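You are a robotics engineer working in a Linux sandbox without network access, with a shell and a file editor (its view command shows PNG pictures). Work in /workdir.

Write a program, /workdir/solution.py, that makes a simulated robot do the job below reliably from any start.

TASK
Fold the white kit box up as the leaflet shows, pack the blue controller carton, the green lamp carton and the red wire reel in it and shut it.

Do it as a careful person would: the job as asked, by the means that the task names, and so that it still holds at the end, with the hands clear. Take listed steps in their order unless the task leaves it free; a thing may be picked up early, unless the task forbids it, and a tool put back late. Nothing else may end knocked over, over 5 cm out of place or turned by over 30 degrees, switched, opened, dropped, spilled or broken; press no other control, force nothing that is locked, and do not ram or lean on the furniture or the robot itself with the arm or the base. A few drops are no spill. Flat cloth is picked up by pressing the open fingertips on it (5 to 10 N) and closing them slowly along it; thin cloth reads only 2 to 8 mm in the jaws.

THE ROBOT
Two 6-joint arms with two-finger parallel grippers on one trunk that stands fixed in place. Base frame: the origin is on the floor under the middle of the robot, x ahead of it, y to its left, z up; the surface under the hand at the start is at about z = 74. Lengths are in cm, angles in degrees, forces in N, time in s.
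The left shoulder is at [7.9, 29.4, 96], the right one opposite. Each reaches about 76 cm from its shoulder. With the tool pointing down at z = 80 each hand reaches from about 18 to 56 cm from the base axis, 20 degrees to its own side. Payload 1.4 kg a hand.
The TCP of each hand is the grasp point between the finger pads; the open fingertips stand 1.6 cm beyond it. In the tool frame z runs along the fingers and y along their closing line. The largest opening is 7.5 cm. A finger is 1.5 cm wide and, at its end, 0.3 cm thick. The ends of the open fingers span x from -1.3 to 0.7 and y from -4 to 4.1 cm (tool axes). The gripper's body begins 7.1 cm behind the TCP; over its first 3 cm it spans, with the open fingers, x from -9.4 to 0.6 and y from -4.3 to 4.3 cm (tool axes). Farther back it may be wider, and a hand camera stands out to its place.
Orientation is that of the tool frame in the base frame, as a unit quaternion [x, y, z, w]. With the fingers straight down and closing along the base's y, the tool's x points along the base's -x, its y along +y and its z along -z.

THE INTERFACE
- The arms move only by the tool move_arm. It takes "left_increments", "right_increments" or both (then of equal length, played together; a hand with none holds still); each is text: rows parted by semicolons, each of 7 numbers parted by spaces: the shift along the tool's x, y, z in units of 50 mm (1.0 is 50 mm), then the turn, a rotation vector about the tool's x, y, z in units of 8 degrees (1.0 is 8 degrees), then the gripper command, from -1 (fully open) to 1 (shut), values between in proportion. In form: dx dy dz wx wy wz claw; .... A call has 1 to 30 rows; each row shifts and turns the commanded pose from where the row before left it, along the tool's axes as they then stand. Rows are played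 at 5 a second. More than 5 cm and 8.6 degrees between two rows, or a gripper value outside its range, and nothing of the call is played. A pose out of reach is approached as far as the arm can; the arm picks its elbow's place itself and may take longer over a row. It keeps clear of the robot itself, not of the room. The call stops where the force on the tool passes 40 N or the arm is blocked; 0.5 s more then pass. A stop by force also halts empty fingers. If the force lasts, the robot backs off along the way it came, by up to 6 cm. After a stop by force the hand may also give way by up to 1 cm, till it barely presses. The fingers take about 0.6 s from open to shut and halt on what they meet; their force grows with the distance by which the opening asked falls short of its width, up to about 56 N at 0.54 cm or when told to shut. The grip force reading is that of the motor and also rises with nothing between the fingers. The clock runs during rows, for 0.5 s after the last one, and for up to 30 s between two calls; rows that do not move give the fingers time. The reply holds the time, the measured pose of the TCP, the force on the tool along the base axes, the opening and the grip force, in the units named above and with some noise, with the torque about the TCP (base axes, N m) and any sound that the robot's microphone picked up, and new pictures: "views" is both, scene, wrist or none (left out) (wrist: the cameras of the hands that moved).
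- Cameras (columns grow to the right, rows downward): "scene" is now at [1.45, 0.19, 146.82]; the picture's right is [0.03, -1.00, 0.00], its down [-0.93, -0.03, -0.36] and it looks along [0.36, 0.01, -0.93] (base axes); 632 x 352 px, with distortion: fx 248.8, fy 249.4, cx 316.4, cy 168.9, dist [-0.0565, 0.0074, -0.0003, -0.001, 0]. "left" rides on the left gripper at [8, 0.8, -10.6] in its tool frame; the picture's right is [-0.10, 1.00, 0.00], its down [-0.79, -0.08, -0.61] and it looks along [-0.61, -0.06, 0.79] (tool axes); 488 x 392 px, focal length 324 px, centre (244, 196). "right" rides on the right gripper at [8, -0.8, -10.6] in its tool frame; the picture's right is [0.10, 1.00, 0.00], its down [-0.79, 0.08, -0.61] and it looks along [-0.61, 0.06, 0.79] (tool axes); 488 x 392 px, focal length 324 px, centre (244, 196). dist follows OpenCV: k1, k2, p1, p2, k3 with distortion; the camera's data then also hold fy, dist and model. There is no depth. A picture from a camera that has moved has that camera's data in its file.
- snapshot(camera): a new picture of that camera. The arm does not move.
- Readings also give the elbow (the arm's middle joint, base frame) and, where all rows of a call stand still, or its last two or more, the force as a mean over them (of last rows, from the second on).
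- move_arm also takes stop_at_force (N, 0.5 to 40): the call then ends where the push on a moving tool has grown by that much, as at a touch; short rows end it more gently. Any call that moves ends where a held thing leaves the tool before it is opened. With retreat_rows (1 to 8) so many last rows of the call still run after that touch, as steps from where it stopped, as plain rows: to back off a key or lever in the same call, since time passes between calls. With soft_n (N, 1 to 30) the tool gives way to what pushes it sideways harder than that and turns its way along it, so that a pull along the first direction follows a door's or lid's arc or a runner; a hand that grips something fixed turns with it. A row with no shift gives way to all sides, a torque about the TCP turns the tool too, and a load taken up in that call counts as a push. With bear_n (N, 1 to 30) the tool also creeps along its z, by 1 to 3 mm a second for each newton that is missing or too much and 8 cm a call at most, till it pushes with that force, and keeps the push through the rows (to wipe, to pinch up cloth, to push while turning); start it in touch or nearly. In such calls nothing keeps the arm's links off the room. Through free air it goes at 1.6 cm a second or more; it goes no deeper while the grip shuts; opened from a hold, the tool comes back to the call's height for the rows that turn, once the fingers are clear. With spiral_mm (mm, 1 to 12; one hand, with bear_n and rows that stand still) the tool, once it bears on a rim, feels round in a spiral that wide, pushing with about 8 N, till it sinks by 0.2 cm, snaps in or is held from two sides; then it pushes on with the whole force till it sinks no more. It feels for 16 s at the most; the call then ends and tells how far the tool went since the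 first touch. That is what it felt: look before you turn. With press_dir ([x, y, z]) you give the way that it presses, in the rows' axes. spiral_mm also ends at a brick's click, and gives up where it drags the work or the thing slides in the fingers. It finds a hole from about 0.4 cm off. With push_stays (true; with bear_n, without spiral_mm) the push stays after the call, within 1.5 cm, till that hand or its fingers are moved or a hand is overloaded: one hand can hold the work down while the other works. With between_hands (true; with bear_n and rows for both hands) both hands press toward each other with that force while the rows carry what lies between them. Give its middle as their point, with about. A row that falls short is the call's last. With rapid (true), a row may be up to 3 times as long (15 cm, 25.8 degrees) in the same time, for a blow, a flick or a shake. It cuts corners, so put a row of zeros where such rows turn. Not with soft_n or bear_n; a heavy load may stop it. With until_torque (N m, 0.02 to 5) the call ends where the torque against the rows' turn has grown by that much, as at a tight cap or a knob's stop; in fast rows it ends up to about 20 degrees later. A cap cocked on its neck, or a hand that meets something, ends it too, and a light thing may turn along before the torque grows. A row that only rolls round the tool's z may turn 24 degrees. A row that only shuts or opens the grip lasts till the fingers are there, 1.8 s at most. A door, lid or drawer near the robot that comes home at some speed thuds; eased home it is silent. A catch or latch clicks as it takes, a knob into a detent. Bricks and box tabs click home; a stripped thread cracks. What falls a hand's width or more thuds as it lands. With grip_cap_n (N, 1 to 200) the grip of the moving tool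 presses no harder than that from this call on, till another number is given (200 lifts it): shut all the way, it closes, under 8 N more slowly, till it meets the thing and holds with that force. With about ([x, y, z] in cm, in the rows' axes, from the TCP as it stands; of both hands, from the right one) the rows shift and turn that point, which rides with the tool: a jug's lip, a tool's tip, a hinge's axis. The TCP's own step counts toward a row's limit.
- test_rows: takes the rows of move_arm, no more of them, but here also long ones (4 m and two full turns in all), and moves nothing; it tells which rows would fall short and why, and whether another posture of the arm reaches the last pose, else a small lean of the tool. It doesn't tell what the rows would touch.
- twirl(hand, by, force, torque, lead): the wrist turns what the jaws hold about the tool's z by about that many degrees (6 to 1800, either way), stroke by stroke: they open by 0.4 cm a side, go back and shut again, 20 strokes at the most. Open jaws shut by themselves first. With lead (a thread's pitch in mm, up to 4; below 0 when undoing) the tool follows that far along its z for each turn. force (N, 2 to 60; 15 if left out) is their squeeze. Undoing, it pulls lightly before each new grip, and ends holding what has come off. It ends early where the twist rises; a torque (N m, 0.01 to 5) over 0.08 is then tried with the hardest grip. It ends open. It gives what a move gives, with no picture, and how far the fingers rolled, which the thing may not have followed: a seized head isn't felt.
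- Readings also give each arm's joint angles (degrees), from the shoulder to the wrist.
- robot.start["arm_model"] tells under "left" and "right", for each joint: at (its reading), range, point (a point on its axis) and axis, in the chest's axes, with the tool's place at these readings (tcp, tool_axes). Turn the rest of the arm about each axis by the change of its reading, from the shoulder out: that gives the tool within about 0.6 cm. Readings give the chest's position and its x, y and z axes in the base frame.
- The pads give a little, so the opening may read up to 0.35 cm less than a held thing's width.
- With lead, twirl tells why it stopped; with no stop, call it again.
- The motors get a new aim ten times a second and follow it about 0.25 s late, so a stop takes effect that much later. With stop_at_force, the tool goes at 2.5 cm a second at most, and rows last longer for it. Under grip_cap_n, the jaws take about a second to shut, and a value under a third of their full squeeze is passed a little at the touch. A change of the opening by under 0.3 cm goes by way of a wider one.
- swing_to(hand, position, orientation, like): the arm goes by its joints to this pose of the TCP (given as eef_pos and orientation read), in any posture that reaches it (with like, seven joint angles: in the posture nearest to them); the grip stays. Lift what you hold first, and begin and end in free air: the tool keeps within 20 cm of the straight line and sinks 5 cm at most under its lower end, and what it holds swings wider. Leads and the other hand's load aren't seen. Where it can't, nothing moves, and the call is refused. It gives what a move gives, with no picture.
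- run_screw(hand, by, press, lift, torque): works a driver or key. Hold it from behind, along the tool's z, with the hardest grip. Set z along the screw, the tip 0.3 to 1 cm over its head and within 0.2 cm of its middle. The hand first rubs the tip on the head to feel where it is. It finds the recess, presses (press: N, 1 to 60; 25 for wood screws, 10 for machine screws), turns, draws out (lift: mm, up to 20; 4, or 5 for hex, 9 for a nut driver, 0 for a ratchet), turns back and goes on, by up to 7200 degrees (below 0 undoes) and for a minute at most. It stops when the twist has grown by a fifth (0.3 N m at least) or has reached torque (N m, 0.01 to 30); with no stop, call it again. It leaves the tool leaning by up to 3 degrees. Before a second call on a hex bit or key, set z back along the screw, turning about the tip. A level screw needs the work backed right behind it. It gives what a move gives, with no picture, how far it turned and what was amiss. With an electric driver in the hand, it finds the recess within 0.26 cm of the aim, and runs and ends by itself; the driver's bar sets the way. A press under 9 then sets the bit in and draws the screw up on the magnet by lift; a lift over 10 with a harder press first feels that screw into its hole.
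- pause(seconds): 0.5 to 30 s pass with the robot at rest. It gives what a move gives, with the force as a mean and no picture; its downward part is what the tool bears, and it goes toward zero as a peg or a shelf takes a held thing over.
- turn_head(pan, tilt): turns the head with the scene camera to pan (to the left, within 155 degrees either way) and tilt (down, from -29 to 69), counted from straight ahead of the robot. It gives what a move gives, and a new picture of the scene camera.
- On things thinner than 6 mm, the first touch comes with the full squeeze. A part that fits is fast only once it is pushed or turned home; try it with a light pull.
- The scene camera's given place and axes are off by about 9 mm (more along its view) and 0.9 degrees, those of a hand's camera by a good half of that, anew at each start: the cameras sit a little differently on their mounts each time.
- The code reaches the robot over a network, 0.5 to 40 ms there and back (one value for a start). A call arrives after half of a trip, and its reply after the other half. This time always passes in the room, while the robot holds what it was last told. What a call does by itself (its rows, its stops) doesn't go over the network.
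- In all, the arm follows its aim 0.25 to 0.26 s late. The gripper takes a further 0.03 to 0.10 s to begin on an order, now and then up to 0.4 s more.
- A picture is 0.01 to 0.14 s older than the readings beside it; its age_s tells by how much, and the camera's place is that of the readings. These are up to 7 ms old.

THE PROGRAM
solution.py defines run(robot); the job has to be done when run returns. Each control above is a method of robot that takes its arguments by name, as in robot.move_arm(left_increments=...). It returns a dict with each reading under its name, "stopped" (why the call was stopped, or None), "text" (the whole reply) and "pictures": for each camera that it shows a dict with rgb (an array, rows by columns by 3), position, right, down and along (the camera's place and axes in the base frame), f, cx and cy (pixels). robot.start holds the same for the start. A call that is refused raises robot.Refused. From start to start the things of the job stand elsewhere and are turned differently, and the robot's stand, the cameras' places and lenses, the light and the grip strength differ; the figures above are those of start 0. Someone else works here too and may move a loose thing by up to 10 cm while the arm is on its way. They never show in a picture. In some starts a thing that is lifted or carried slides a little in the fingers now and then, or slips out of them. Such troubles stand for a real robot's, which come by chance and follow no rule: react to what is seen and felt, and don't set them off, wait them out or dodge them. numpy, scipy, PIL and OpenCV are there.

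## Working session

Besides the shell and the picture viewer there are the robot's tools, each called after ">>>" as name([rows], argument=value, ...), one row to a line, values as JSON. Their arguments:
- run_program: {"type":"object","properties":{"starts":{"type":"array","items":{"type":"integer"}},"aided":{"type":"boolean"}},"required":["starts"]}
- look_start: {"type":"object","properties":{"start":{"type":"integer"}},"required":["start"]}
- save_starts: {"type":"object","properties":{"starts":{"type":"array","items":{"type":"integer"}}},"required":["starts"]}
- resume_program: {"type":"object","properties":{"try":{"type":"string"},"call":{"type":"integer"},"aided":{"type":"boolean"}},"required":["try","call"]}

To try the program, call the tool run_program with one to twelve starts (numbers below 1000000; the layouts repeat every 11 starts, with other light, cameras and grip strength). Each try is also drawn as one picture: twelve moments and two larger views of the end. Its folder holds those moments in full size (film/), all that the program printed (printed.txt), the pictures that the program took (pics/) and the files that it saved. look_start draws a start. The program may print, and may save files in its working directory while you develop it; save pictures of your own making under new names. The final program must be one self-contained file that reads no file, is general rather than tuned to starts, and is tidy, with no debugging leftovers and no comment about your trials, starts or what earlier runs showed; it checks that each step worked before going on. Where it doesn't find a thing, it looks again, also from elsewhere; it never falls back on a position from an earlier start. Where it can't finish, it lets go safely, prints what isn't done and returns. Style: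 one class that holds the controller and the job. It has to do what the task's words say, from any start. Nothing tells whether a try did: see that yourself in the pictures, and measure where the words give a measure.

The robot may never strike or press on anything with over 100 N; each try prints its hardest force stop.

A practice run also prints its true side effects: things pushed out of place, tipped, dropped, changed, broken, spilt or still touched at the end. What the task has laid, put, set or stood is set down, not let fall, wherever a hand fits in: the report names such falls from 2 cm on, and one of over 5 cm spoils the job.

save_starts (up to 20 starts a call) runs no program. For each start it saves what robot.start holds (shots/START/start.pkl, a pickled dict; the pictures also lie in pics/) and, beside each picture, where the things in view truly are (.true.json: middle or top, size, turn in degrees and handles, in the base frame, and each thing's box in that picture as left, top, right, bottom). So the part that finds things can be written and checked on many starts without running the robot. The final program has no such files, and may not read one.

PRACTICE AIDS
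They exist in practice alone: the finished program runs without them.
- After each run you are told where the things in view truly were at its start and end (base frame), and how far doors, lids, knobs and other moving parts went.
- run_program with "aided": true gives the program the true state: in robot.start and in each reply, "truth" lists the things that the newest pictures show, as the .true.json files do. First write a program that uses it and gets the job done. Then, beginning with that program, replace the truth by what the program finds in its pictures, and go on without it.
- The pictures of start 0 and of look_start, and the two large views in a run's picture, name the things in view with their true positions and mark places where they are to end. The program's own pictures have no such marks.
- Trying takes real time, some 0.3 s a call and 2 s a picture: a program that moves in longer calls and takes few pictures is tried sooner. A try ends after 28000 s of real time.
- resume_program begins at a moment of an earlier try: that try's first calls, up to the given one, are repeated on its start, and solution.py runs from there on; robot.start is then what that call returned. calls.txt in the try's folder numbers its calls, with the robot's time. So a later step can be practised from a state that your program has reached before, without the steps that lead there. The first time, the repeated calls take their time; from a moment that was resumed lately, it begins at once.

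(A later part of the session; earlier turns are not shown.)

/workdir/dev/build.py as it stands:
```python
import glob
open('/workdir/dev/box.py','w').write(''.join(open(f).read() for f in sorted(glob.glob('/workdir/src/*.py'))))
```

>>> resume_program(try="078_start45", call=746, aided=true)

```text
start 45: the program ran to its end; ended at 1569 s after 246 calls; force stops 0; side effects: none; picture: runs/080_start45/film.png
truly, at the start (base frame, cm): white kit box middle [33.1, 9.7, 74.1], turned -116.0 degrees; blue controller carton middle [40.9, 30.2, 74.9], turned -129.0 degrees; white kit box inside top [33.2, 9.6, 74.3], turned -116.0 degrees; green lamp carton middle [27.9, -28.6, 74.9], turned 153.0 degrees; red wire reel middle [37.9, -25.3, 74.9], turned -120.0 degrees; white kit box left side middle [38.0, 19.8, 74.1], turned to -0.0 degrees (shut 90.0, open 0.0); white kit box left front ear middle [29.7, 23.8, 74.1], turned to -0.0 degrees (shut 90.0, open 0.0); white kit box left back ear middle [46.2, 15.8, 74.1], turned to 0.0 degrees (shut 90.0, open 0.0); white kit box right back ear middle [36.4, -4.4, 74.1], turned to 0.0 degrees (shut 90.0, open 0.0); white kit box right lid wing middle [45.0, -7.4, 74.1], turned to 0.0 degrees (shut 90.0, open 0.0); white kit box front wall middle [24.8, 13.8, 74.1], turned to -0.0 degrees (shut 90.0, open 0.0); white kit box back wall middle [41.4, 5.7, 74.1], turned to -0.0 degrees (shut 90.0, open 0.0); white kit box wall top middle [22.2, 15.0, 74.1], turned to -0.0 degrees (shut 90.0, open 0.0); white kit box inner wall middle [19.6, 16.3, 74.1], turned to -0.0 degrees (shut 90.0, open 0.0); white kit box right side middle [28.2, -0.4, 74.1], turned to -0.0 degrees (shut 90.0, open 0.0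); white kit box left lid wing middle [53.9, 10.8, 74.1], turned to 0.0 degrees (shut 90.0, open 0.0)
truly, at the end (base frame, cm): white kit box middle [32.9, 2.2, 74.1], turned 178.0 degrees; blue controller carton middle [37.3, 2.3, 75.2], turned 89.0 degrees; white kit box inside top [32.9, 2.1, 74.3], turned 178.0 degrees; green lamp carton middle [33.1, -3.0, 75.2], turned -33.0 degrees; red wire reel middle [37.8, -38.5, 74.9], turned -131.0 degrees; white kit box lid flap middle [32.1, -22.9, 76.0], turned to 59.5 degrees (shut 90.0, open 0.0); white kit box left lid wing middle [40.5, -16.2, 76.0], turned to 91.5 degrees (shut 90.0, open 0.0); white kit box right lid wing middle [24.3, -15.7, 76.0], turned to 94.8 degrees (shut 90.0, open 0.0); white kit box lid middle [32.4, -15.7, 74.2], turned to -0.0 degrees (shut 90.0, open 0.0); white kit box wall top middle [33.2, 8.6, 79.3], turned to 83.2 degrees (shut 90.0, open 0.0); white kit box front wall middle [33.2, 8.9, 76.7], turned to 89.5 degrees (shut 90.0, open 0.0); white kit box inner wall middle [33.1, 8.2, 76.8], turned to 96.0 degrees (shut 90.0, open 0.0); white kit box back wall middle [32.6, -7.0, 74.2], turned to 0.0 degrees (shut 90.0, open 0.0); white kit box left back ear middle [38.6, -5.0, 76.6], turned to 74.1 degrees (shut 90.0, open 0.0); white kit box right side middle [24.3, 2.5, 76.7], turned to 88.9 degrees (shut 90.0, open 0.0); white kit box right back ear middle [26.7, -2.8, 76.7], turned to 111.6 degrees (shut 90.0, open 0.0)
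truly, parts that move: white kit box left side turns from 90 (shut) to 0 (open) degrees: -0 at the start, -0 to 91.6 on the way, 91.5 at the end; white kit box left front ear turns from 90 (shut) to 0 (open) degrees: -0 at the start, -0 to 89.6 on the way, 89.6 at the end; white kit box left back ear turns from 90 (shut) to 0 (open) degrees: 0 at the start, 0 to 106.5 on the way, 74.1 at the end; white kit box right back ear turns from 90 (shut) to 0 (open) degrees: 0 at the start, 0 to 124.4 on the way, 111.6 at the end; white kit box right lid wing turns from 90 (shut) to 0 (open) degrees: 0 at the start, 0 to 94.9 on the way, 94.8 at the end; white kit box front wall turns from 90 (shut) to 0 (open) degrees: -0 at the start, -0 to 89.5 on the way, 89.5 at the end; white kit box back wall turns from 90 (shut) to 0 (open) degrees: -0 at the start, -0 to 0.2 on the way, 0 at the end; white kit box wall top turns from 90 (shut) to 0 (open) degrees: -0 at the start, -0 to 83.2 on the way, 83.2 at the end
FAILED the right hand was stopped: stopped in row 2 (right hand): the force on the tool
```

```bash
cd /workdir && ls && wc -l src/*.py && grep -E "DROPPED|TROUBLE|FAILED|MARK" runs/080_start45/log.txt | head -30
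```

```text
dev
pics
runs
shots
solution.py
src
start0
tmp
Robot plate edge x~16.6 (with margin), top z~83; check is in the READING frame. Fingers (open) must stay x>17, camera x>13. Near items: press-drag outward first.
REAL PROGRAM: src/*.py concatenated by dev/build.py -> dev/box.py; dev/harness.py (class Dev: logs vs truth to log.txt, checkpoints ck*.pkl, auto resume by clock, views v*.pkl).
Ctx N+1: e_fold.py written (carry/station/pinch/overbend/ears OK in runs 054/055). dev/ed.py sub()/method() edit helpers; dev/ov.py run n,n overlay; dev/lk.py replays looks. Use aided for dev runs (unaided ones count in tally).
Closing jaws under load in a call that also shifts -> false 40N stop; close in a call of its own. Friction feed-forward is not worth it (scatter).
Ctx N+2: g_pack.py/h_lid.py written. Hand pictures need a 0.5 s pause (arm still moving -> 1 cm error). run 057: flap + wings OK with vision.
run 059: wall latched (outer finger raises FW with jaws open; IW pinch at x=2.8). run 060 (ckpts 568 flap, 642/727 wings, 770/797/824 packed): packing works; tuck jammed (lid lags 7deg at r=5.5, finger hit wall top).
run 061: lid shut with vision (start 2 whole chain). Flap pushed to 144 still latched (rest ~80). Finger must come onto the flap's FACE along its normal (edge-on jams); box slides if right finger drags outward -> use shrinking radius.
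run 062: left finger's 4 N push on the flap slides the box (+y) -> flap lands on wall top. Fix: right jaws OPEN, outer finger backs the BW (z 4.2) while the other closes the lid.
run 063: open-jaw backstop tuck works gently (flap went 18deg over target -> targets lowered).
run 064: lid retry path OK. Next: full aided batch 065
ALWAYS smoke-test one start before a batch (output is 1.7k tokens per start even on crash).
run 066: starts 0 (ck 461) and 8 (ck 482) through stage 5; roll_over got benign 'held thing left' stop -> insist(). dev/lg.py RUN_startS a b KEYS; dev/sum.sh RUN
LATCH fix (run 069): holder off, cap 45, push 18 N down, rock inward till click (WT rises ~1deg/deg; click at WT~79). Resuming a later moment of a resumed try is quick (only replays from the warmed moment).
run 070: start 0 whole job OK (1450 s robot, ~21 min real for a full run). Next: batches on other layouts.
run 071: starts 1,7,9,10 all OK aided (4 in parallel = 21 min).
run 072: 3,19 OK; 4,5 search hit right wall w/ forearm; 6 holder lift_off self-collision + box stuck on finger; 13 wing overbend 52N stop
  356 src/a_head.py
  263 src/b_motion.py
  384 src/c_vision.py
  199 src/d_items.py
  250 src/e_fold.py
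  149 src/f_wall.py
   57 src/g_pack.py
  127 src/h_lid.py
   32 src/y_job.py
    4 src/z_run.py
 1821 total
787 MARK 10 pack the blue controller carton clock 1254.5 real 52
801 DROPPED gree (-1, -1) -> [-0.9 -0.3  2.7] tilt 27 yaw 179.0
801 TROUBLE simulated slip ['pack', 'travel']
863 DROPPED gree (3, 6.6) -> [-2.   8.2  3.7] tilt 126 yaw -21.0
863 TROUBLE simulated slip ['pack', 'travel']
889 TROUBLE the green lamp carton is out of reach ['pack', 'pick', 'draw_in']
930 TROUBLE the green lamp carton cannot be taken ['pack', 'pick']
947 TROUBLE the right hand was stopped: stopped in row 1 (right hand): the force on the tool changed by as much as was asked; the commanded pose now lies on the row's line, as far along as the tool got ['pack', 'station', 'clear_table', 'park', 'pick', 'go']
967 TROUBLE the right hand was stopped: stopped in row 2 (right hand): the force on the tool changed by as much as was asked; the commanded pose now lies on the row's line, as far along as the tool got ['pack', 'station', 'clear_table', 'park', 'pick', 'go']
988 TROUBLE the right hand was stopped: stopped in row 2 (right hand): the force on the tool changed by as much as was asked; the commanded pose now lies on the row's line, as far along as the tool got ['pack', 'station', 'clear_table', 'park', 'pick', 'go']
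992 FAILED Trouble("the right hand was stopped: stopped in row 2 (right hand): the force on the tool changed by [('clear_table', 1164), ('park', 1149), ('pick', 1119), ('go', 507)]
```

```bash
cd /workdir && cat dev/wrapper.py && cat solution.py && cat dev/sum.sh && python3 dev/build.py
```

```text
import sys; sys.path.insert(0,'/workdir/dev')
from harness import *
def run(robot):
    s=Dev(robot); s.verbose=True; s.watch=list(SH); s.work()
import sys; sys.path.insert(0,'/workdir/dev')
from harness import *
def run(robot):
    s=Dropper(robot); s.verbose=True; s.watch=['back wall','lid','right wing','left wing','flap']
    s.drops={GREEN:[(-1,-1,0),(3,6.6,0)],REEL:[(0,22,0),(1,-2,0),(3,-6,0)]}
    s.work()
#!/bin/bash
for d in /workdir/runs/$1_*; do echo "== $(basename $d) $(grep MARK $d/log.txt | tail -1)"; grep -E "TROUBLE|FAILED" $d/log.txt | cut -c1-${2:-150}; done
```

```bash
cd /workdir && cp dev/wrapper.py solution.py && cat src/a_head.py
```

```text
"""Fold the white kit box, pack the two cartons and the reel, and shut the lid.

Lengths are in cm, angles in degrees, forces in N. A pose is the place of the point between the
fingertips together with the tool's axes. The box frame has its origin on the table under the
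middle of the floor, x toward the right side and y toward the lid.
"""
import re
from collections import namedtuple
from contextlib import suppress
from itertools import product
from types import SimpleNamespace

import cv2
import numpy as np
from scipy.ndimage import gaussian_filter, map_coordinates
from scipy.optimize import least_squares
from scipy.spatial.transform import Rotation

X, Y, Z = np.eye(3)
TABLE = 74.0
STAND = 17.2  # the grippers stay ahead of this x, clear of the robot's own stand

HANDS = ('left', 'right')
SIDE = {'left': 1, 'right': -1}
OTHER = {'left': 'right', 'right': 'left'}
JOINTS = [0, 1, 3, 4, 5, 6]  # the readings that belong to real joints
STIFFNESS = np.array([300, 210, 210, 15, 15.5, 10.5])  # N m / rad
TIP = 1.6  # from the TCP to the fingertips
OPEN = 7.5
# Likely size of an arm's errors: joint offsets, place and turn of its base and of its camera.
ARM_ERRORS = np.repeat([2.0, 0.9, 1.0, 0.5, 0.4], [6, 3, 3, 3, 3])
HEAD_ERRORS = np.repeat([0.8, 0.6], 3)

CARD = 0.3
SLOT = (2.9, 6.55, -6.12, -5.67)  # the floor's slots: x from, x to (on both sides), y from, y to
BLUE, GREEN, REEL = 'blue controller carton', 'green lamp carton', 'red wire reel'
ITEMS = {BLUE: (7.6, 5.2), GREEN: (7.0, 3.8), REEL: (4.8, 4.8)}
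ITEM_HEIGHT = 1.8
# Where the items go, from the middle of the inside; y counts toward the end that the reel goes to.
PLACES = {BLUE: (-4.1, 0), GREEN: (3.1, -2.35), REEL: (3.4, 2.45)}

FLEX = 0.08  # cm / N that the fingertips give way sideways beyond what the joints tell
CREASE_MOMENT = 18.0  # N cm
# Poses of the box (x, y, yaw) in which the hands reach the panels that are worked on.
LID_TO_RIGHT = np.array([37.0, 3.0, -180.0])
LID_TO_ROBOT = np.array([50.0, 0.0, 90.0])
PACKING = np.array([35.5, 1.5, -180.0])

# The panels that are lifted from the table: the middle of the crease, the panel's length, where
# the box is held meanwhile, the angle to bend it to and the least angle that it has to keep.
Fold = namedtuple('Fold', 'hinge length hold peak enough')
FOLDS = {'left side': Fold((-8.65, 0), 5.15, (1.5, 0), 162, 84),
         'right side': Fold((8.65, 0), 5.15, (-1.5, 0), 162, 84),
         'front wall': Fold((0, -6.65), 5.1, None, None, None),
         'inner wall': Fold((2.8, -12.45), 4.85, None, None, None),
         'flap': Fold((0, 24), 4.2, (0, 15.5), 103, 50),
         'left wing': Fold((-8.25, 18.7), 4.25, (1, 18), 170, 89),
         'right wing': Fold((8.25, 18.7), 4.25, (-1, 18), 170, 89)}


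class Trouble(Exception):
    """A step cannot be carried out."""


def vec(*values):
    return np.array(values, float)


def norm(v):
    return np.linalg.norm(v)


def unit(v):
    return np.asarray(v, float) / norm(v)


def sin(angle):
    return np.sin(np.radians(angle))


def cos(angle):
    return np.cos(np.radians(angle))


def wrap(angle):
    return (angle + 180) % 360 - 180


def heading(v):
    return np.degrees(np.arctan2(v[1], v[0]))


def level(angle):
    """The horizontal direction with this heading."""
    return vec(cos(angle), sin(angle), 0)


def raised(out, angle):
    """The horizontal direction `out`, lifted by an angle."""
    return cos(angle) * out + sin(angle) * Z


def turn(axis, angle):
    x, y, z = unit(axis)
    skew = np.array([[0, -z, y], [z, 0, -x], [-y, x, 0]])
    return np.eye(3) + sin(angle) * skew + (1 - cos(angle)) * skew @ skew


def to_rotvec(R):
    return np.degrees(Rotation.from_matrix(R).as_rotvec())


def from_rotvec(w):
    return turn(w, norm(w)) if np.any(w) else np.eye(3)


def tool(camera, toward=X, lean=0):
    """Axes of a tool that points down, its camera on one side, its wrist leaning one way."""
    x = level(heading(camera))
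    return turn(np.cross(Z, toward), lean) @ np.stack([x, np.cross(x, Z), -Z], 1)


def forward(arm, q):
    """Pose of an arm at these joint angles, with a point and the axis of each joint."""
    R, t, points, axes = np.eye(3), np.zeros(3), [], []
    for point, axis, angle in zip(arm.point, arm.axis, q - arm.at):
        points.append(R @ point + t)
        axes.append(R @ axis)
        step = turn(axis, angle)
        t = t + R @ (point - step @ point)
        R = R @ step
    return R @ arm.tip + t, R @ arm.axes, np.array(points), np.array(axes)


def jacobian(tip, points, axes):
    return np.vstack([np.cross(axes, tip - points).T, axes.T])


def inverse(arm, p, R, q):
    """Joint angles near q that give this pose, or None."""
    weight = np.repeat([1.0, 20.0], 3)
    last = np.inf
    for _ in range(40):
        tip, axes, *joints = forward(arm, q)
        miss = np.r_[p - tip, np.radians(to_rotvec(R @ axes.T))] * weight
        if norm(miss) < 0.01 or abs(last - norm(miss)) < 0.01 * norm(miss):
            break
        last = norm(miss)
        J = jacobian(tip, *joints) * weight[:, None]
        step = np.degrees(np.linalg.solve(J.T @ J + 0.3 * np.eye(6), J.T @ miss))
        q = np.clip(q + step * min(1, 20 / abs(step).max()), arm.low, arm.high)
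    return q if norm(miss) < 0.1 else None


def with_errors(arm, errors):
    """The arm as it really is, given its errors in the order of ARM_ERRORS."""
    R, base = from_rotvec(errors[9:12]), arm.point[0]
    shift = base + errors[6:9] - R @ base
    return SimpleNamespace(
        at=arm.at - errors[:6], low=arm.low, high=arm.high, point=arm.point @ R.T + shift,
        axis=arm.axis @ R.T, tip=R @ arm.tip + shift, axes=R @ arm.axes,
        eye=arm.eye + errors[12:15], eye_axes=from_rotvec(errors[15:18]) @ arm.eye_axes)


def camera_of(picture):
    axes = np.array([picture['right'], picture['down'], picture['along']]).T
    lens = np.array([[picture['f'], 0, picture['cx'] - 0.5],
                     [0, picture.get('fy', picture['f']), picture['cy'] - 0.5], [0, 0, 1]])
    return SimpleNamespace(
        rgb=np.asarray(picture['rgb'], np.float32), p=vec(*picture['position']), lens=lens,
        R=Rotation.from_matrix(axes).as_matrix(), dist=vec(*picture.get('dist', [0] * 5)))


def placed(view, p, R):
    return SimpleNamespace(**{**vars(view), 'p': p, 'R': R})


def nudged(view, change):
    return placed(view, view.p + change[:3], from_rotvec(change[3:]) @ view.R)


def project(view, points):
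    local = (points - view.p) @ view.R
    x, y = np.moveaxis(local[..., :2] / np.maximum(local[..., 2:], 0.5), -1, 0)
    k1, k2, p1, p2, k3 = view.dist
    r2 = np.minimum(x * x + y * y, 3)
    k = 1 + r2 * (k1 + r2 * (k2 + r2 * k3))
    bent = np.stack([x * k + 2 * p1 * x * y + p2 * (r2 + 2 * x * x),
                     y * k + 2 * p2 * x * y + p1 * (r2 + 2 * y * y)], -1)
    return bent * np.diag(view.lens)[:2] + view.lens[:2, 2]


def rays(view, pixels):
    """Directions through these pixels, one unit long along the camera's axis."""
    flat = cv2.undistortPoints(np.asarray(pixels, float).reshape(-1, 1, 2), view.lens, view.dist)
    return np.c_[flat[:, 0], np.ones(len(flat))] @ view.R.T


def on_plane(view, pixels, z):
    d = rays(view, pixels)
    return view.p + d * (z - view.p[2]) / np.minimum(d[:, 2:], -0.01)


def grid(x0, x1, y0, y1, z, step):
    x, y = np.meshgrid(np.arange(x0, x1, step), np.arange(y0, y1, step), indexing='ij')
    return np.stack([x, y, np.full_like(x, z)], -1)


def resample(view, image, points, border=0):
    pixels = project(view, points).astype(np.float32)
    return cv2.remap(image, pixels, None, cv2.INTER_LINEAR, borderValue=border)


def rest_after(peak):
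    """The angle that a crease springs back to."""
    return max(0.0, 0.667 * (peak - 17.7))


def blank_panels():
    """Each panel of the flat blank: parent, a point of its crease, its way out, its outline."""
    def whole(*half):
        return list(half) + [(-x, y) for x, y in half[::-1]]

    def ear(way, end):
        return [(x, way * y) for x, y in
                ((8.95, 6.3), (13.6, 6.3), (13.6, 10.15), (12.6, end), (8.95, end))]

    panels = {
        'floor': (None, None, None, whole((8.65, -6.65), (8.65, 6.65))),
        'front wall': ('floor', -6.65 * Y, -Y, whole((8.78, -6.65), (8.78, -11.75))),
        'wall top': ('front wall', -11.75 * Y, -Y, whole((8.35, -11.75), (8.35, -12.45))),
        'inner wall': ('wall top', -12.45 * Y, -Y, whole((8.35, -12.45), (8.1, -17.3))),
        'back wall': ('floor', 6.65 * Y, Y, whole((8.65, 6.65), (8.65, 11.75))),
        'lid': ('back wall', 11.75 * Y, Y, whole((8.25, 11.75), (8.25, 24))),
        'flap': ('lid', 24 * Y, Y, whole((7.68, 24), (6.52, 28.2)))}
    right_half = {
        'side': ('floor', 8.65 * X, X, [(8.65, -6.3), (13.8, -6.3), (13.8, 6.3), (8.65, 6.3)]),
        'front ear': ('side', -6.3 * Y, -Y, ear(-1, 12.25)),
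        'back ear': ('side', 6.3 * Y, Y, ear(1, 12.1)),
        'wing': ('lid', 8.25 * X, X, [(8.25, 12.3), (9.1, 12.5), (9.9, 13.07), (10.9, 14.2),
                                      (11.95, 15.95), (12.5, 17.05), (12.5, 21.6), (8.25, 23.25)]),
        'tab': ('inner wall', -17.3 * Y, -Y,
                [(3.05, -17.3), (6.47, -17.3), (6.4, -17.6), (3.12, -17.6)])}
    for side, flip in (('right ', vec(1, 1, 1)), ('left ', vec(-1, 1, 1))):
        for name, (parent, crease, out, outline) in right_half.items():
            parent = side + parent if parent == 'side' else parent
            panels[side + name] = (parent, crease * flip, out * flip, outline * flip[:2])
    return panels


def blank_edges(panels):
    """The bounding planes of each panel, and points along all edges of both its faces."""
    x0, x1, y0, y1 = SLOT
    slots = [vec((s * x0, y0), (s * x1, y0), (s * x1, y1), (s * x0, y1)) for s in (1, -1)]
    planes, samples = [], []
    for index, (parent, _, _, outline) in enumerate(panels.values()):
        corners = np.array(outline)
        normals = np.array([unit((y, -x, 0)) for x, y in np.roll(corners, -1, 0) - corners])
        normals *= np.sign(((corners - corners.mean(0)) * normals[:, :2]).sum(1))[:, None]
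        planes.append((np.vstack([normals, Z, -Z]),
                       np.r_[(corners * normals[:, :2]).sum(1), CARD / 2, CARD / 2]))
        for loop in [corners] + ([] if parent else slots):
            for a, b in zip(loop, np.roll(loop, -1, 0)):
                count = max(1, int(norm(b - a) / 0.35))
                samples += [(index, *(a + (b - a) * (k + 0.5) / count), z, *unit(b - a), 0)
                            for k in range(count) for z in (CARD / 2, -CARD / 2)]
    samples = np.array(samples)
    return planes, samples[:, 0].astype(int), samples[:, 1:4], samples[:, 4:]


PANELS = blank_panels()
NAMES = list(PANELS)
CREASES = [name for name in NAMES if name != 'floor' and not name.endswith('tab')]
PLANES, EDGE_PANEL, EDGE_POINT, EDGE_WAY = blank_edges(PANELS)


def panel_frames(box, bend):
    """Rotations and shifts that take the flat panels to a box at (x, y, yaw) with these bends."""
    frames = {'floor': (turn(Z, box[2]), vec(box[0], box[1], TABLE + CARD / 2))}
    for name in NAMES[1:]:
        parent, crease, out, _ = PANELS[name]
        R, t = frames[parent]
        step = turn((out[1], -out[0], 0), bend.get(name, 0))
        frames[name] = R @ step, t + R @ (crease - step @ crease)
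    return tuple(np.array(part) for part in zip(*frames.values()))


def edge_points(frames, which, ahead=0.0):
    panel, flat = EDGE_PANEL[which], EDGE_POINT[which] + ahead * EDGE_WAY[which]
    return np.einsum('nij,nj->ni', frames[0][panel], flat) + frames[1][panel]


def cast(frames, origin, directions):
    """How far each ray goes till it meets the box, and whether it meets a face turned up there."""
    depth, lit = np.full(len(directions), 1e4), np.zeros(len(directions), bool)
    for index, (R, t, (normals, offsets)) in enumerate(zip(*frames, PLANES)):
        start, way = (origin - t) @ R, directions @ R
        slope = way @ normals.T + 1e-12
        reach = (offsets - normals @ start) / slope
        entries = np.where(slope < 0, reach, -1e4)
        entry, plane = entries.max(1), entries.argmax(1)
        hit = (entry < np.where(slope > 0, reach, 1e4).min(1)) & (entry < depth) & (entry > 0)
        face = (plane >= len(offsets) - 2) & (normals[plane] @ R[2] > 0.6)
        if index == 0:
            x, y, _ = (start + entry[:, None] * way).T
            face &= ~((SLOT[0] < abs(x)) & (abs(x) < SLOT[1]) & (SLOT[2] < y) & (y < SLOT[3]))
        depth[hit], lit[hit] = entry[hit], face[hit]
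    return depth, lit


def visible_edges(frames, view, which):
    """Those of the edge points that the view should show, with their pixels and outward normals.

    An edge is of kind 0 where a bright face ends, of kind 1 where a steep one stands out on the table.
    """
    points = edge_points(frames, which)
    pixels, depth = project(view, points), (points - view.p) @ view.R[:, 2]
    keep = (depth > 3) & (pixels > 4).all(1) & (pixels < vec(*view.mask.shape[::-1]) - 5).all(1)
    keep[keep] = view.mask[pixels[keep, 1].astype(int), pixels[keep, 0].astype(int)] == 0
    which, pixels, depth, high = which[keep], pixels[keep], depth[keep], points[keep, 2] > TABLE + 1
    if not len(which):
        return which, pixels, pixels, which
    way = project(view, edge_points(frames, which, 0.05)) - pixels
    normals = way[:, ::-1] * [1, -1] / (np.linalg.norm(way, axis=1, keepdims=True) + 1e-9)
    probes = pixels + vec(0.2, 1.3, -0.2, -1.3)[:, None, None] * normals
    far, lit = (part.reshape(4, -1) for part in cast(frames, view.p, rays(view, probes)))
    kind = (high & ~lit.any(0)).astype(int)
    inside = np.where(kind, far < 1e3, lit)
    keep = (inside[0] == inside[1]) & (inside[2] == inside[3]) & (inside[0] != inside[2])
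    keep &= abs(np.minimum(far[0], far[2]) - depth) < 0.4
    normals[inside[0]] *= -1
    return which[keep], pixels[keep], normals[keep], kind[keep]


def find_edges(view, pixels, normals, kind, reach):
    """How far along each normal the edge really lies, in pixels, and how clear it is (0 to 1)."""
    steps = np.arange(-np.ceil(reach) - 2, np.ceil(reach) + 2.1, 0.5)
    line = pixels[:, None] + steps[:, None] * normals[:, None]
    aside = 1.5 * normals[:, None, ::-1] * [1, -1]
    layer = np.broadcast_to(kind, (len(steps), len(kind)))
    profile = np.mean([map_coordinates(view.card, (layer, *(line + k * aside).T[::-1]), order=1,
                                       mode='nearest').T for k in (-1, 0, 1)], 0)
    inside, outside, drop = profile[:, :-8], profile[:, 8:], profile[:, 2:-6] - profile[:, 6:-2]
    steps, line, rows = steps[4:-4], line[:, 4:-4], np.arange(len(pixels))
    contrast = np.clip((inside - outside) / (abs(inside) + abs(outside) + 8), 0, 1)
    score = contrast ** 2 * np.sqrt(np.maximum(drop, 0)) * np.exp(-0.5 * (steps / reach) ** 2)
    score *= map_coordinates(view.mask, line.T[::-1], order=0, cval=1).T == 0
    best = np.clip(score.argmax(1), 1, len(steps) - 2)
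    for _ in range(3):
        climb = np.argmax([drop[rows, best + k] + 1e-6 * (k == 0) for k in (-1, 0, 1)], 0) - 1
        best = np.clip(best + climb, 1, len(steps) - 2)
    a, b, c = (drop[rows, best + k] for k in (-1, 0, 1))
    shift = steps[best] + 0.25 * np.clip((c - a) / np.maximum(2 * b - a - c, 1e-3), -1, 1)
    return shift, np.where(score.max(1) > 0.3, contrast[rows, best], 0)
```

```bash
cd /workdir && cat src/b_motion.py
```

```text
class KitBoxPacker:
    """Controller of both arms and all cameras, and the steps of the job."""

    def __init__(self, robot):
        self.robot = robot
        self.read = dict(robot.start)
        self.nominal = {hand: self.read_arm(hand) for hand in HANDS}
        self.arm = dict(self.nominal)
        self.head = np.zeros(6)
        self.q, self.sent = {}, {}
        for hand in HANDS:
            self.resync(hand)
        self.jaws = {hand: OPEN for hand in HANDS}
        self.lead = {hand: np.zeros(3) for hand in HANDS}
        self.heard = ''
        self.colours, self.tips, self.sightings = {}, {}, []
        self.box = None
        self.bend = {name: 0.0 for name in CREASES}
        self.working = {}  # the creases being worked on, each with the range of its bend
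        self.items, self.loose = {}, set(ITEMS)
        self.carrying = self.reel_end = None
        self.table_edge = self.leaflet = None

    # ---------------------------------------------------------------- the arms

    def read_arm(self, hand):
        model, chest = self.read['arm_model'][hand], vec(*self.read['chest position'])
        axes = Rotation.from_matrix(np.array(model['tool_axes']).T).as_matrix()
        low, high = np.array(model['range'])[JOINTS].T
        (p, R), camera = self.reading(hand), camera_of(self.read['pictures'][hand])
        return SimpleNamespace(
            at=np.array(model['at'])[JOINTS], low=low + 1, high=high - 1,
            point=np.array(model['point'])[JOINTS] + chest,
            axis=np.array([unit(model['axis'][j]) for j in JOINTS]),
            tip=model['tcp'] + chest + TIP * axes[:, 2], axes=axes,
            eye=(camera.p - p) @ R, eye_axes=R.T @ camera.R)

    def call(self, control, **arguments):
        try:
            reply = getattr(self.robot, control)(**arguments)
        except self.robot.Refused as refusal:
            raise Trouble(f'{control} was refused: {refusal}') from refusal
        self.read.update(reply)
        self.heard += ''.join(row for row in reply['text'].split('\n') if row.startswith('heard'))
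        return reply

    def reading(self, hand):
        R = Rotation.from_quat(self.read[hand + '_orientation']).as_matrix()
        return self.read[hand + '_eef_pos'] + TIP * R[:, 2], R

    def joints(self, hand):
        return np.array(self.read[hand + '_joint angles'])[JOINTS]

    def force(self, hand):
        return vec(*self.read[hand + '_ft_force'])

    def width(self, hand):
        return self.read[hand + '_width']

    def pose(self, hand):
        """Where the hand really is."""
        return forward(self.arm[hand], self.joints(hand))[:2]

    def aim(self, hand):
        """Where the hand has been told to be."""
        return forward(self.arm[hand], self.q[hand])[:2]

    def resync(self, hand):
        """Count further rows from where the hand is, as the robot does after a stop."""
        self.q[hand], self.sent[hand] = self.joints(hand), self.reading(hand)

    def solve(self, hand, p, R):
        """Joint angles for a pose, with the elbow up, or None."""
        azimuth = heading(p - self.arm[hand].point[0])
        roll = SIDE[hand] * wrap(heading(R[:, 0]) - azimuth - 180)
        if abs(roll) > 135:
            return None
        return inverse(self.arm[hand], p, R, vec(-SIDE[hand] * azimuth, 40, 80, 45, 90, roll))

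    def reachable(self, hand, poses, opening=0.0):
        """How many of these poses the hand can take one after the other, clear of the stand."""
        corners = np.array([(x, way * (opening / 2 + y), z) for way in (1, -1) for x, y, z in
                            ((0.6, 0.3, 0), (0.6, 2.6, -8.7), (-9.4, 2.6, -8.7), (7.5, 0, -12))])
        q = None
        for count, (p, R, *_) in enumerate(poses):
            q = self.solve(hand, p, R) if q is None else inverse(self.arm[hand], p, R, q)
            if q is None or abs(q[5]) > 113:
                return count
            if p[0] < STAND + 14 and any(tip[0] + (corners @ axes[0]).min() < STAND for tip, axes in
                                         ((p, R), forward(self.nominal[hand], q)[:2])):
                return count
        return len(poses)

    def plan(self, hand, path, step=3.5, angle=7.5, after=None):
        """Joint angles and jaw openings, row by row, through poses (p, R) or (p, R, opening)."""
        q, jaws = after or (self.q[hand], self.jaws[hand])
        (p, R), plan = forward(self.arm[hand], q)[:2], []
        for to, axes, *opening in path:
            if opening and abs(opening[0] - jaws) > 0.33:  # a smaller change would go by a wider opening
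                jaws = opening[0]
            swing = to_rotvec(R.T @ axes)
            count = int(max(1, np.ceil(norm(to - p) / step), np.ceil(norm(swing) / angle)))
            for part in np.arange(1, count + 1) / count:
                q = inverse(self.arm[hand], p + (to - p) * part, R @ from_rotvec(swing * part), q)
                if q is None:
                    raise Trouble(f'the {hand} hand cannot reach {to.round(1)}')
                plan.append((q, jaws))
            p, R = to, axes
        return plan

    def play(self, plans, wait=0, holding=False, **options):
        """Send the planned rows. Tells whether all of them were played.

        Where a panel springs out of the fingers, the hands carry on unless they are to be holding it.
        """
        count = max(map(len, plans.values())) + wait
        for first in range(0, count, 30):
            reply = self.call('move_arm', **options, **{
                hand + '_increments': ';'.join(self.row(hand, *plan[min(index, len(plan) - 1)])
                                               for index in range(first, min(first + 30, count)))
                for hand, plan in plans.items()})
            if reply['stopped'] or 'out of reach' in reply['text']:
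                meant = {hand: plans.get(hand, [(self.q[hand], self.jaws[hand])]) for hand in HANDS}
                for hand in HANDS if reply['stopped'] else plans:
                    self.resync(hand)
                slip = re.search(r'row (\d+).*left the tool', reply['stopped'] or '')
                if not slip or holding or self.carrying:
                    self.carrying = None if slip else self.carrying
                    return False
                rest = {hand: plan[first + int(slip[1]) - 1:] or plan[-1:] for hand, plan in meant.items()}
                return (self.move({hand: [(*forward(self.arm[hand], plan[0][0])[:2], plan[0][1])]
                                   for hand, plan in rest.items()}, step=1.5, angle=5)
                        and self.play({hand: rest[hand] for hand in plans}, wait, **options))
        return True

    def row(self, hand, q, opening):
        """The text of the row that takes a hand on to these joint angles."""
        (p, R), (to, axes) = self.sent[hand], forward(self.nominal[hand], q)[:2]
        self.q[hand], self.jaws[hand], self.sent[hand] = q, opening, (to, axes)
        shift = (to - TIP * axes[:, 2] - p + TIP * R[:, 2]) @ R
        claw = np.clip(1 - 2 * opening / OPEN, -1, 1)
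        return ' '.join(f'{value:.5f}' for value in (*shift / 5, *to_rotvec(R.T @ axes) / 8, claw))

    def move(self, paths, step=3.5, angle=7.5, **options):
        plans = {hand: self.plan(hand, path, step, angle) for hand, path in paths.items()}
        return self.play(plans, **options)

    def go(self, hand, *path, **options):
        """Take one hand through these poses; a stop on the way is trouble."""
        if not self.move({hand: path}, **options):
            raise Trouble(f'the {hand} hand was stopped: {self.read["stopped"] or "out of reach"}')

    def grip(self, hand, opening, force=200):
        self.go(hand, (*self.aim(hand), opening), wait=1 if opening else 5, grip_cap_n=force)

    def settle(self, hand, p, R):
        """Go to a pose in free air, making up for friction. Returns what had to be added for that."""
        self.go(hand, (p, R), wait=1)
        miss = p - self.pose(hand)[0]
        fix = 0.8 * miss * min(1, 1 / norm(miss)) * (norm(miss) > 0.2)
        if fix.any():
            self.go(hand, (p + fix, R), wait=1)
        return fix

    def route(self, hand, p, R, opening, height):
        """Plan the way up to this height above the table, across by the joints, and down."""
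        def above(point, x=0):
            return vec(max(x, point[0]), point[1], max(TABLE + height, point[2]))

        start, axes = self.aim(hand)
        try:
            plan = self.plan(hand, [(above(start), axes), (above(start, STAND + 11), axes)])
        except Trouble:
            plan = self.plan(hand, [(above(start, STAND + 11), tool(axes[:, 0]))])
        first, last = plan[-1][0], self.solve(hand, above(p, STAND + 11), R)
        if last is None:
            raise Trouble(f'the {hand} hand cannot reach {above(p).round(1)}')
        poses = [forward(self.arm[hand], q)[:2] for q in np.linspace(first, last, 13)]
        pace = max(max(norm(b[0] - a[0]) / 4, norm(to_rotvec(a[1].T @ b[1])) / 7.5)
                   for a, b in zip(poses, poses[1:]))
        for q in np.linspace(first, last, int(12 * pace) + 2)[1:]:
            tip, axes = forward(self.arm[hand], q)[:2]
            lifted = inverse(self.arm[hand], above(tip), axes, q)
            plan.append((q if lifted is None else lifted, opening))
        return plan + self.plan(hand, [(above(p), R), (p, R)], after=plan[-1])

    def travel(self, goals, height=10, **options):
        """Take each hand to its goal (p, R, opening), over everything on the table."""
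        plans = {hand: self.route(hand, *goal, height) for hand, goal in goals.items()}
        self.lead.update({hand: np.zeros(3) for hand in goals})
        if not self.play(plans, wait=1, **options):
            raise Trouble(f'a hand was stopped on its way: {self.read["stopped"] or "out of reach"}')

    def home(self, hand):
        return vec(32, 32 * SIDE[hand], TABLE + 17), tool(-X), self.jaws[hand]

    def retire(self, *hands):
        self.travel({hand: self.home(hand) for hand in hands}, grip_cap_n=200)

    def back_off(self):
        """Put back an item that is carried, let go of the box and take both hands aside."""
        with suppress(Trouble):
            self.put_back()
        for hand in sorted(HANDS, key=lambda hand: -self.pose(hand)[0][2]):
            with suppress(Trouble):
                self.withdraw(hand)
        for hand in 2 * sorted(HANDS, key=lambda hand: -SIDE[hand] * self.pose(hand)[0][1]):
            if norm(self.pose(hand)[0] - self.home(hand)[0]) > 2:
                with suppress(Trouble):
                    self.retire(hand)

    def put_back(self):
        if self.carrying:
            (hand, p, R), self.carrying = self.carrying, None
            if self.width(hand) > 3:
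                self.travel({hand: (p + 1.5 * Z, R, 0)}, height=7.5)
                self.release(hand, p, R)

    def withdraw(self, hand):
        """Let go of whatever a hand holds or presses, and draw the fingers back out of the box."""
        p, R = self.pose(hand)
        if p[2] < TABLE + 15:
            opening = min(OPEN, self.width(hand) + 1.5 * (self.width(hand) > self.jaws[hand] + 0.1))
            self.move({hand: [(p + 0.3 * Z, R)]}, step=1.5)
            self.move({hand: [(p + 0.3 * Z, R, opening)]}, wait=3)
            for length in (8, 5, 3):
                if self.reachable(hand, [(p - length * R[:, 2], R)]):
                    self.move({hand: [(p - length * R[:, 2], R)]}, step=1.5)
                    break

    def persist(self, action, *arguments, tries=7):
        """Do a step; after trouble, back off and begin it again with a new look."""
        for left in reversed(range(tries)):
            try:
                return action(*arguments)
            except Trouble:
                self.back_off()
                if not left:
                    raise

    def pushing(self, hand, p, R, force, contact=None):
        """The pose to ask for so that the soft arm, held back at (p, R), pushes with this force."""
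        q = inverse(self.arm[hand], p, R, self.q[hand])
        if q is None:
            raise Trouble(f'the {hand} hand cannot reach {p.round(1)}')
        _, _, *joints = forward(self.arm[hand], q)
        torques = jacobian(p if contact is None else contact, *joints)[:3].T @ force / 100
        return forward(self.arm[hand], q + np.degrees(torques / STIFFNESS))[:2]

    def press(self, hand, p, R, force, contact=None):
        """Press down on a surface at p. Returns the push that has to be asked for to get that."""
        self.go(hand, (p, R), step=0.7)
        asked = 0
        for _ in range(5):
            missing = force - self.force(hand)[2]
            if abs(missing) < 2.5:
                break
            asked += 0.7 * missing
            self.go(hand, self.pushing(hand, p, R, -asked * Z, contact), step=0.5)
            if self.pose(hand)[0][2] < p[2] - 1.3:
                raise Trouble(f'the {hand} hand finds nothing to press on')
        return asked
```

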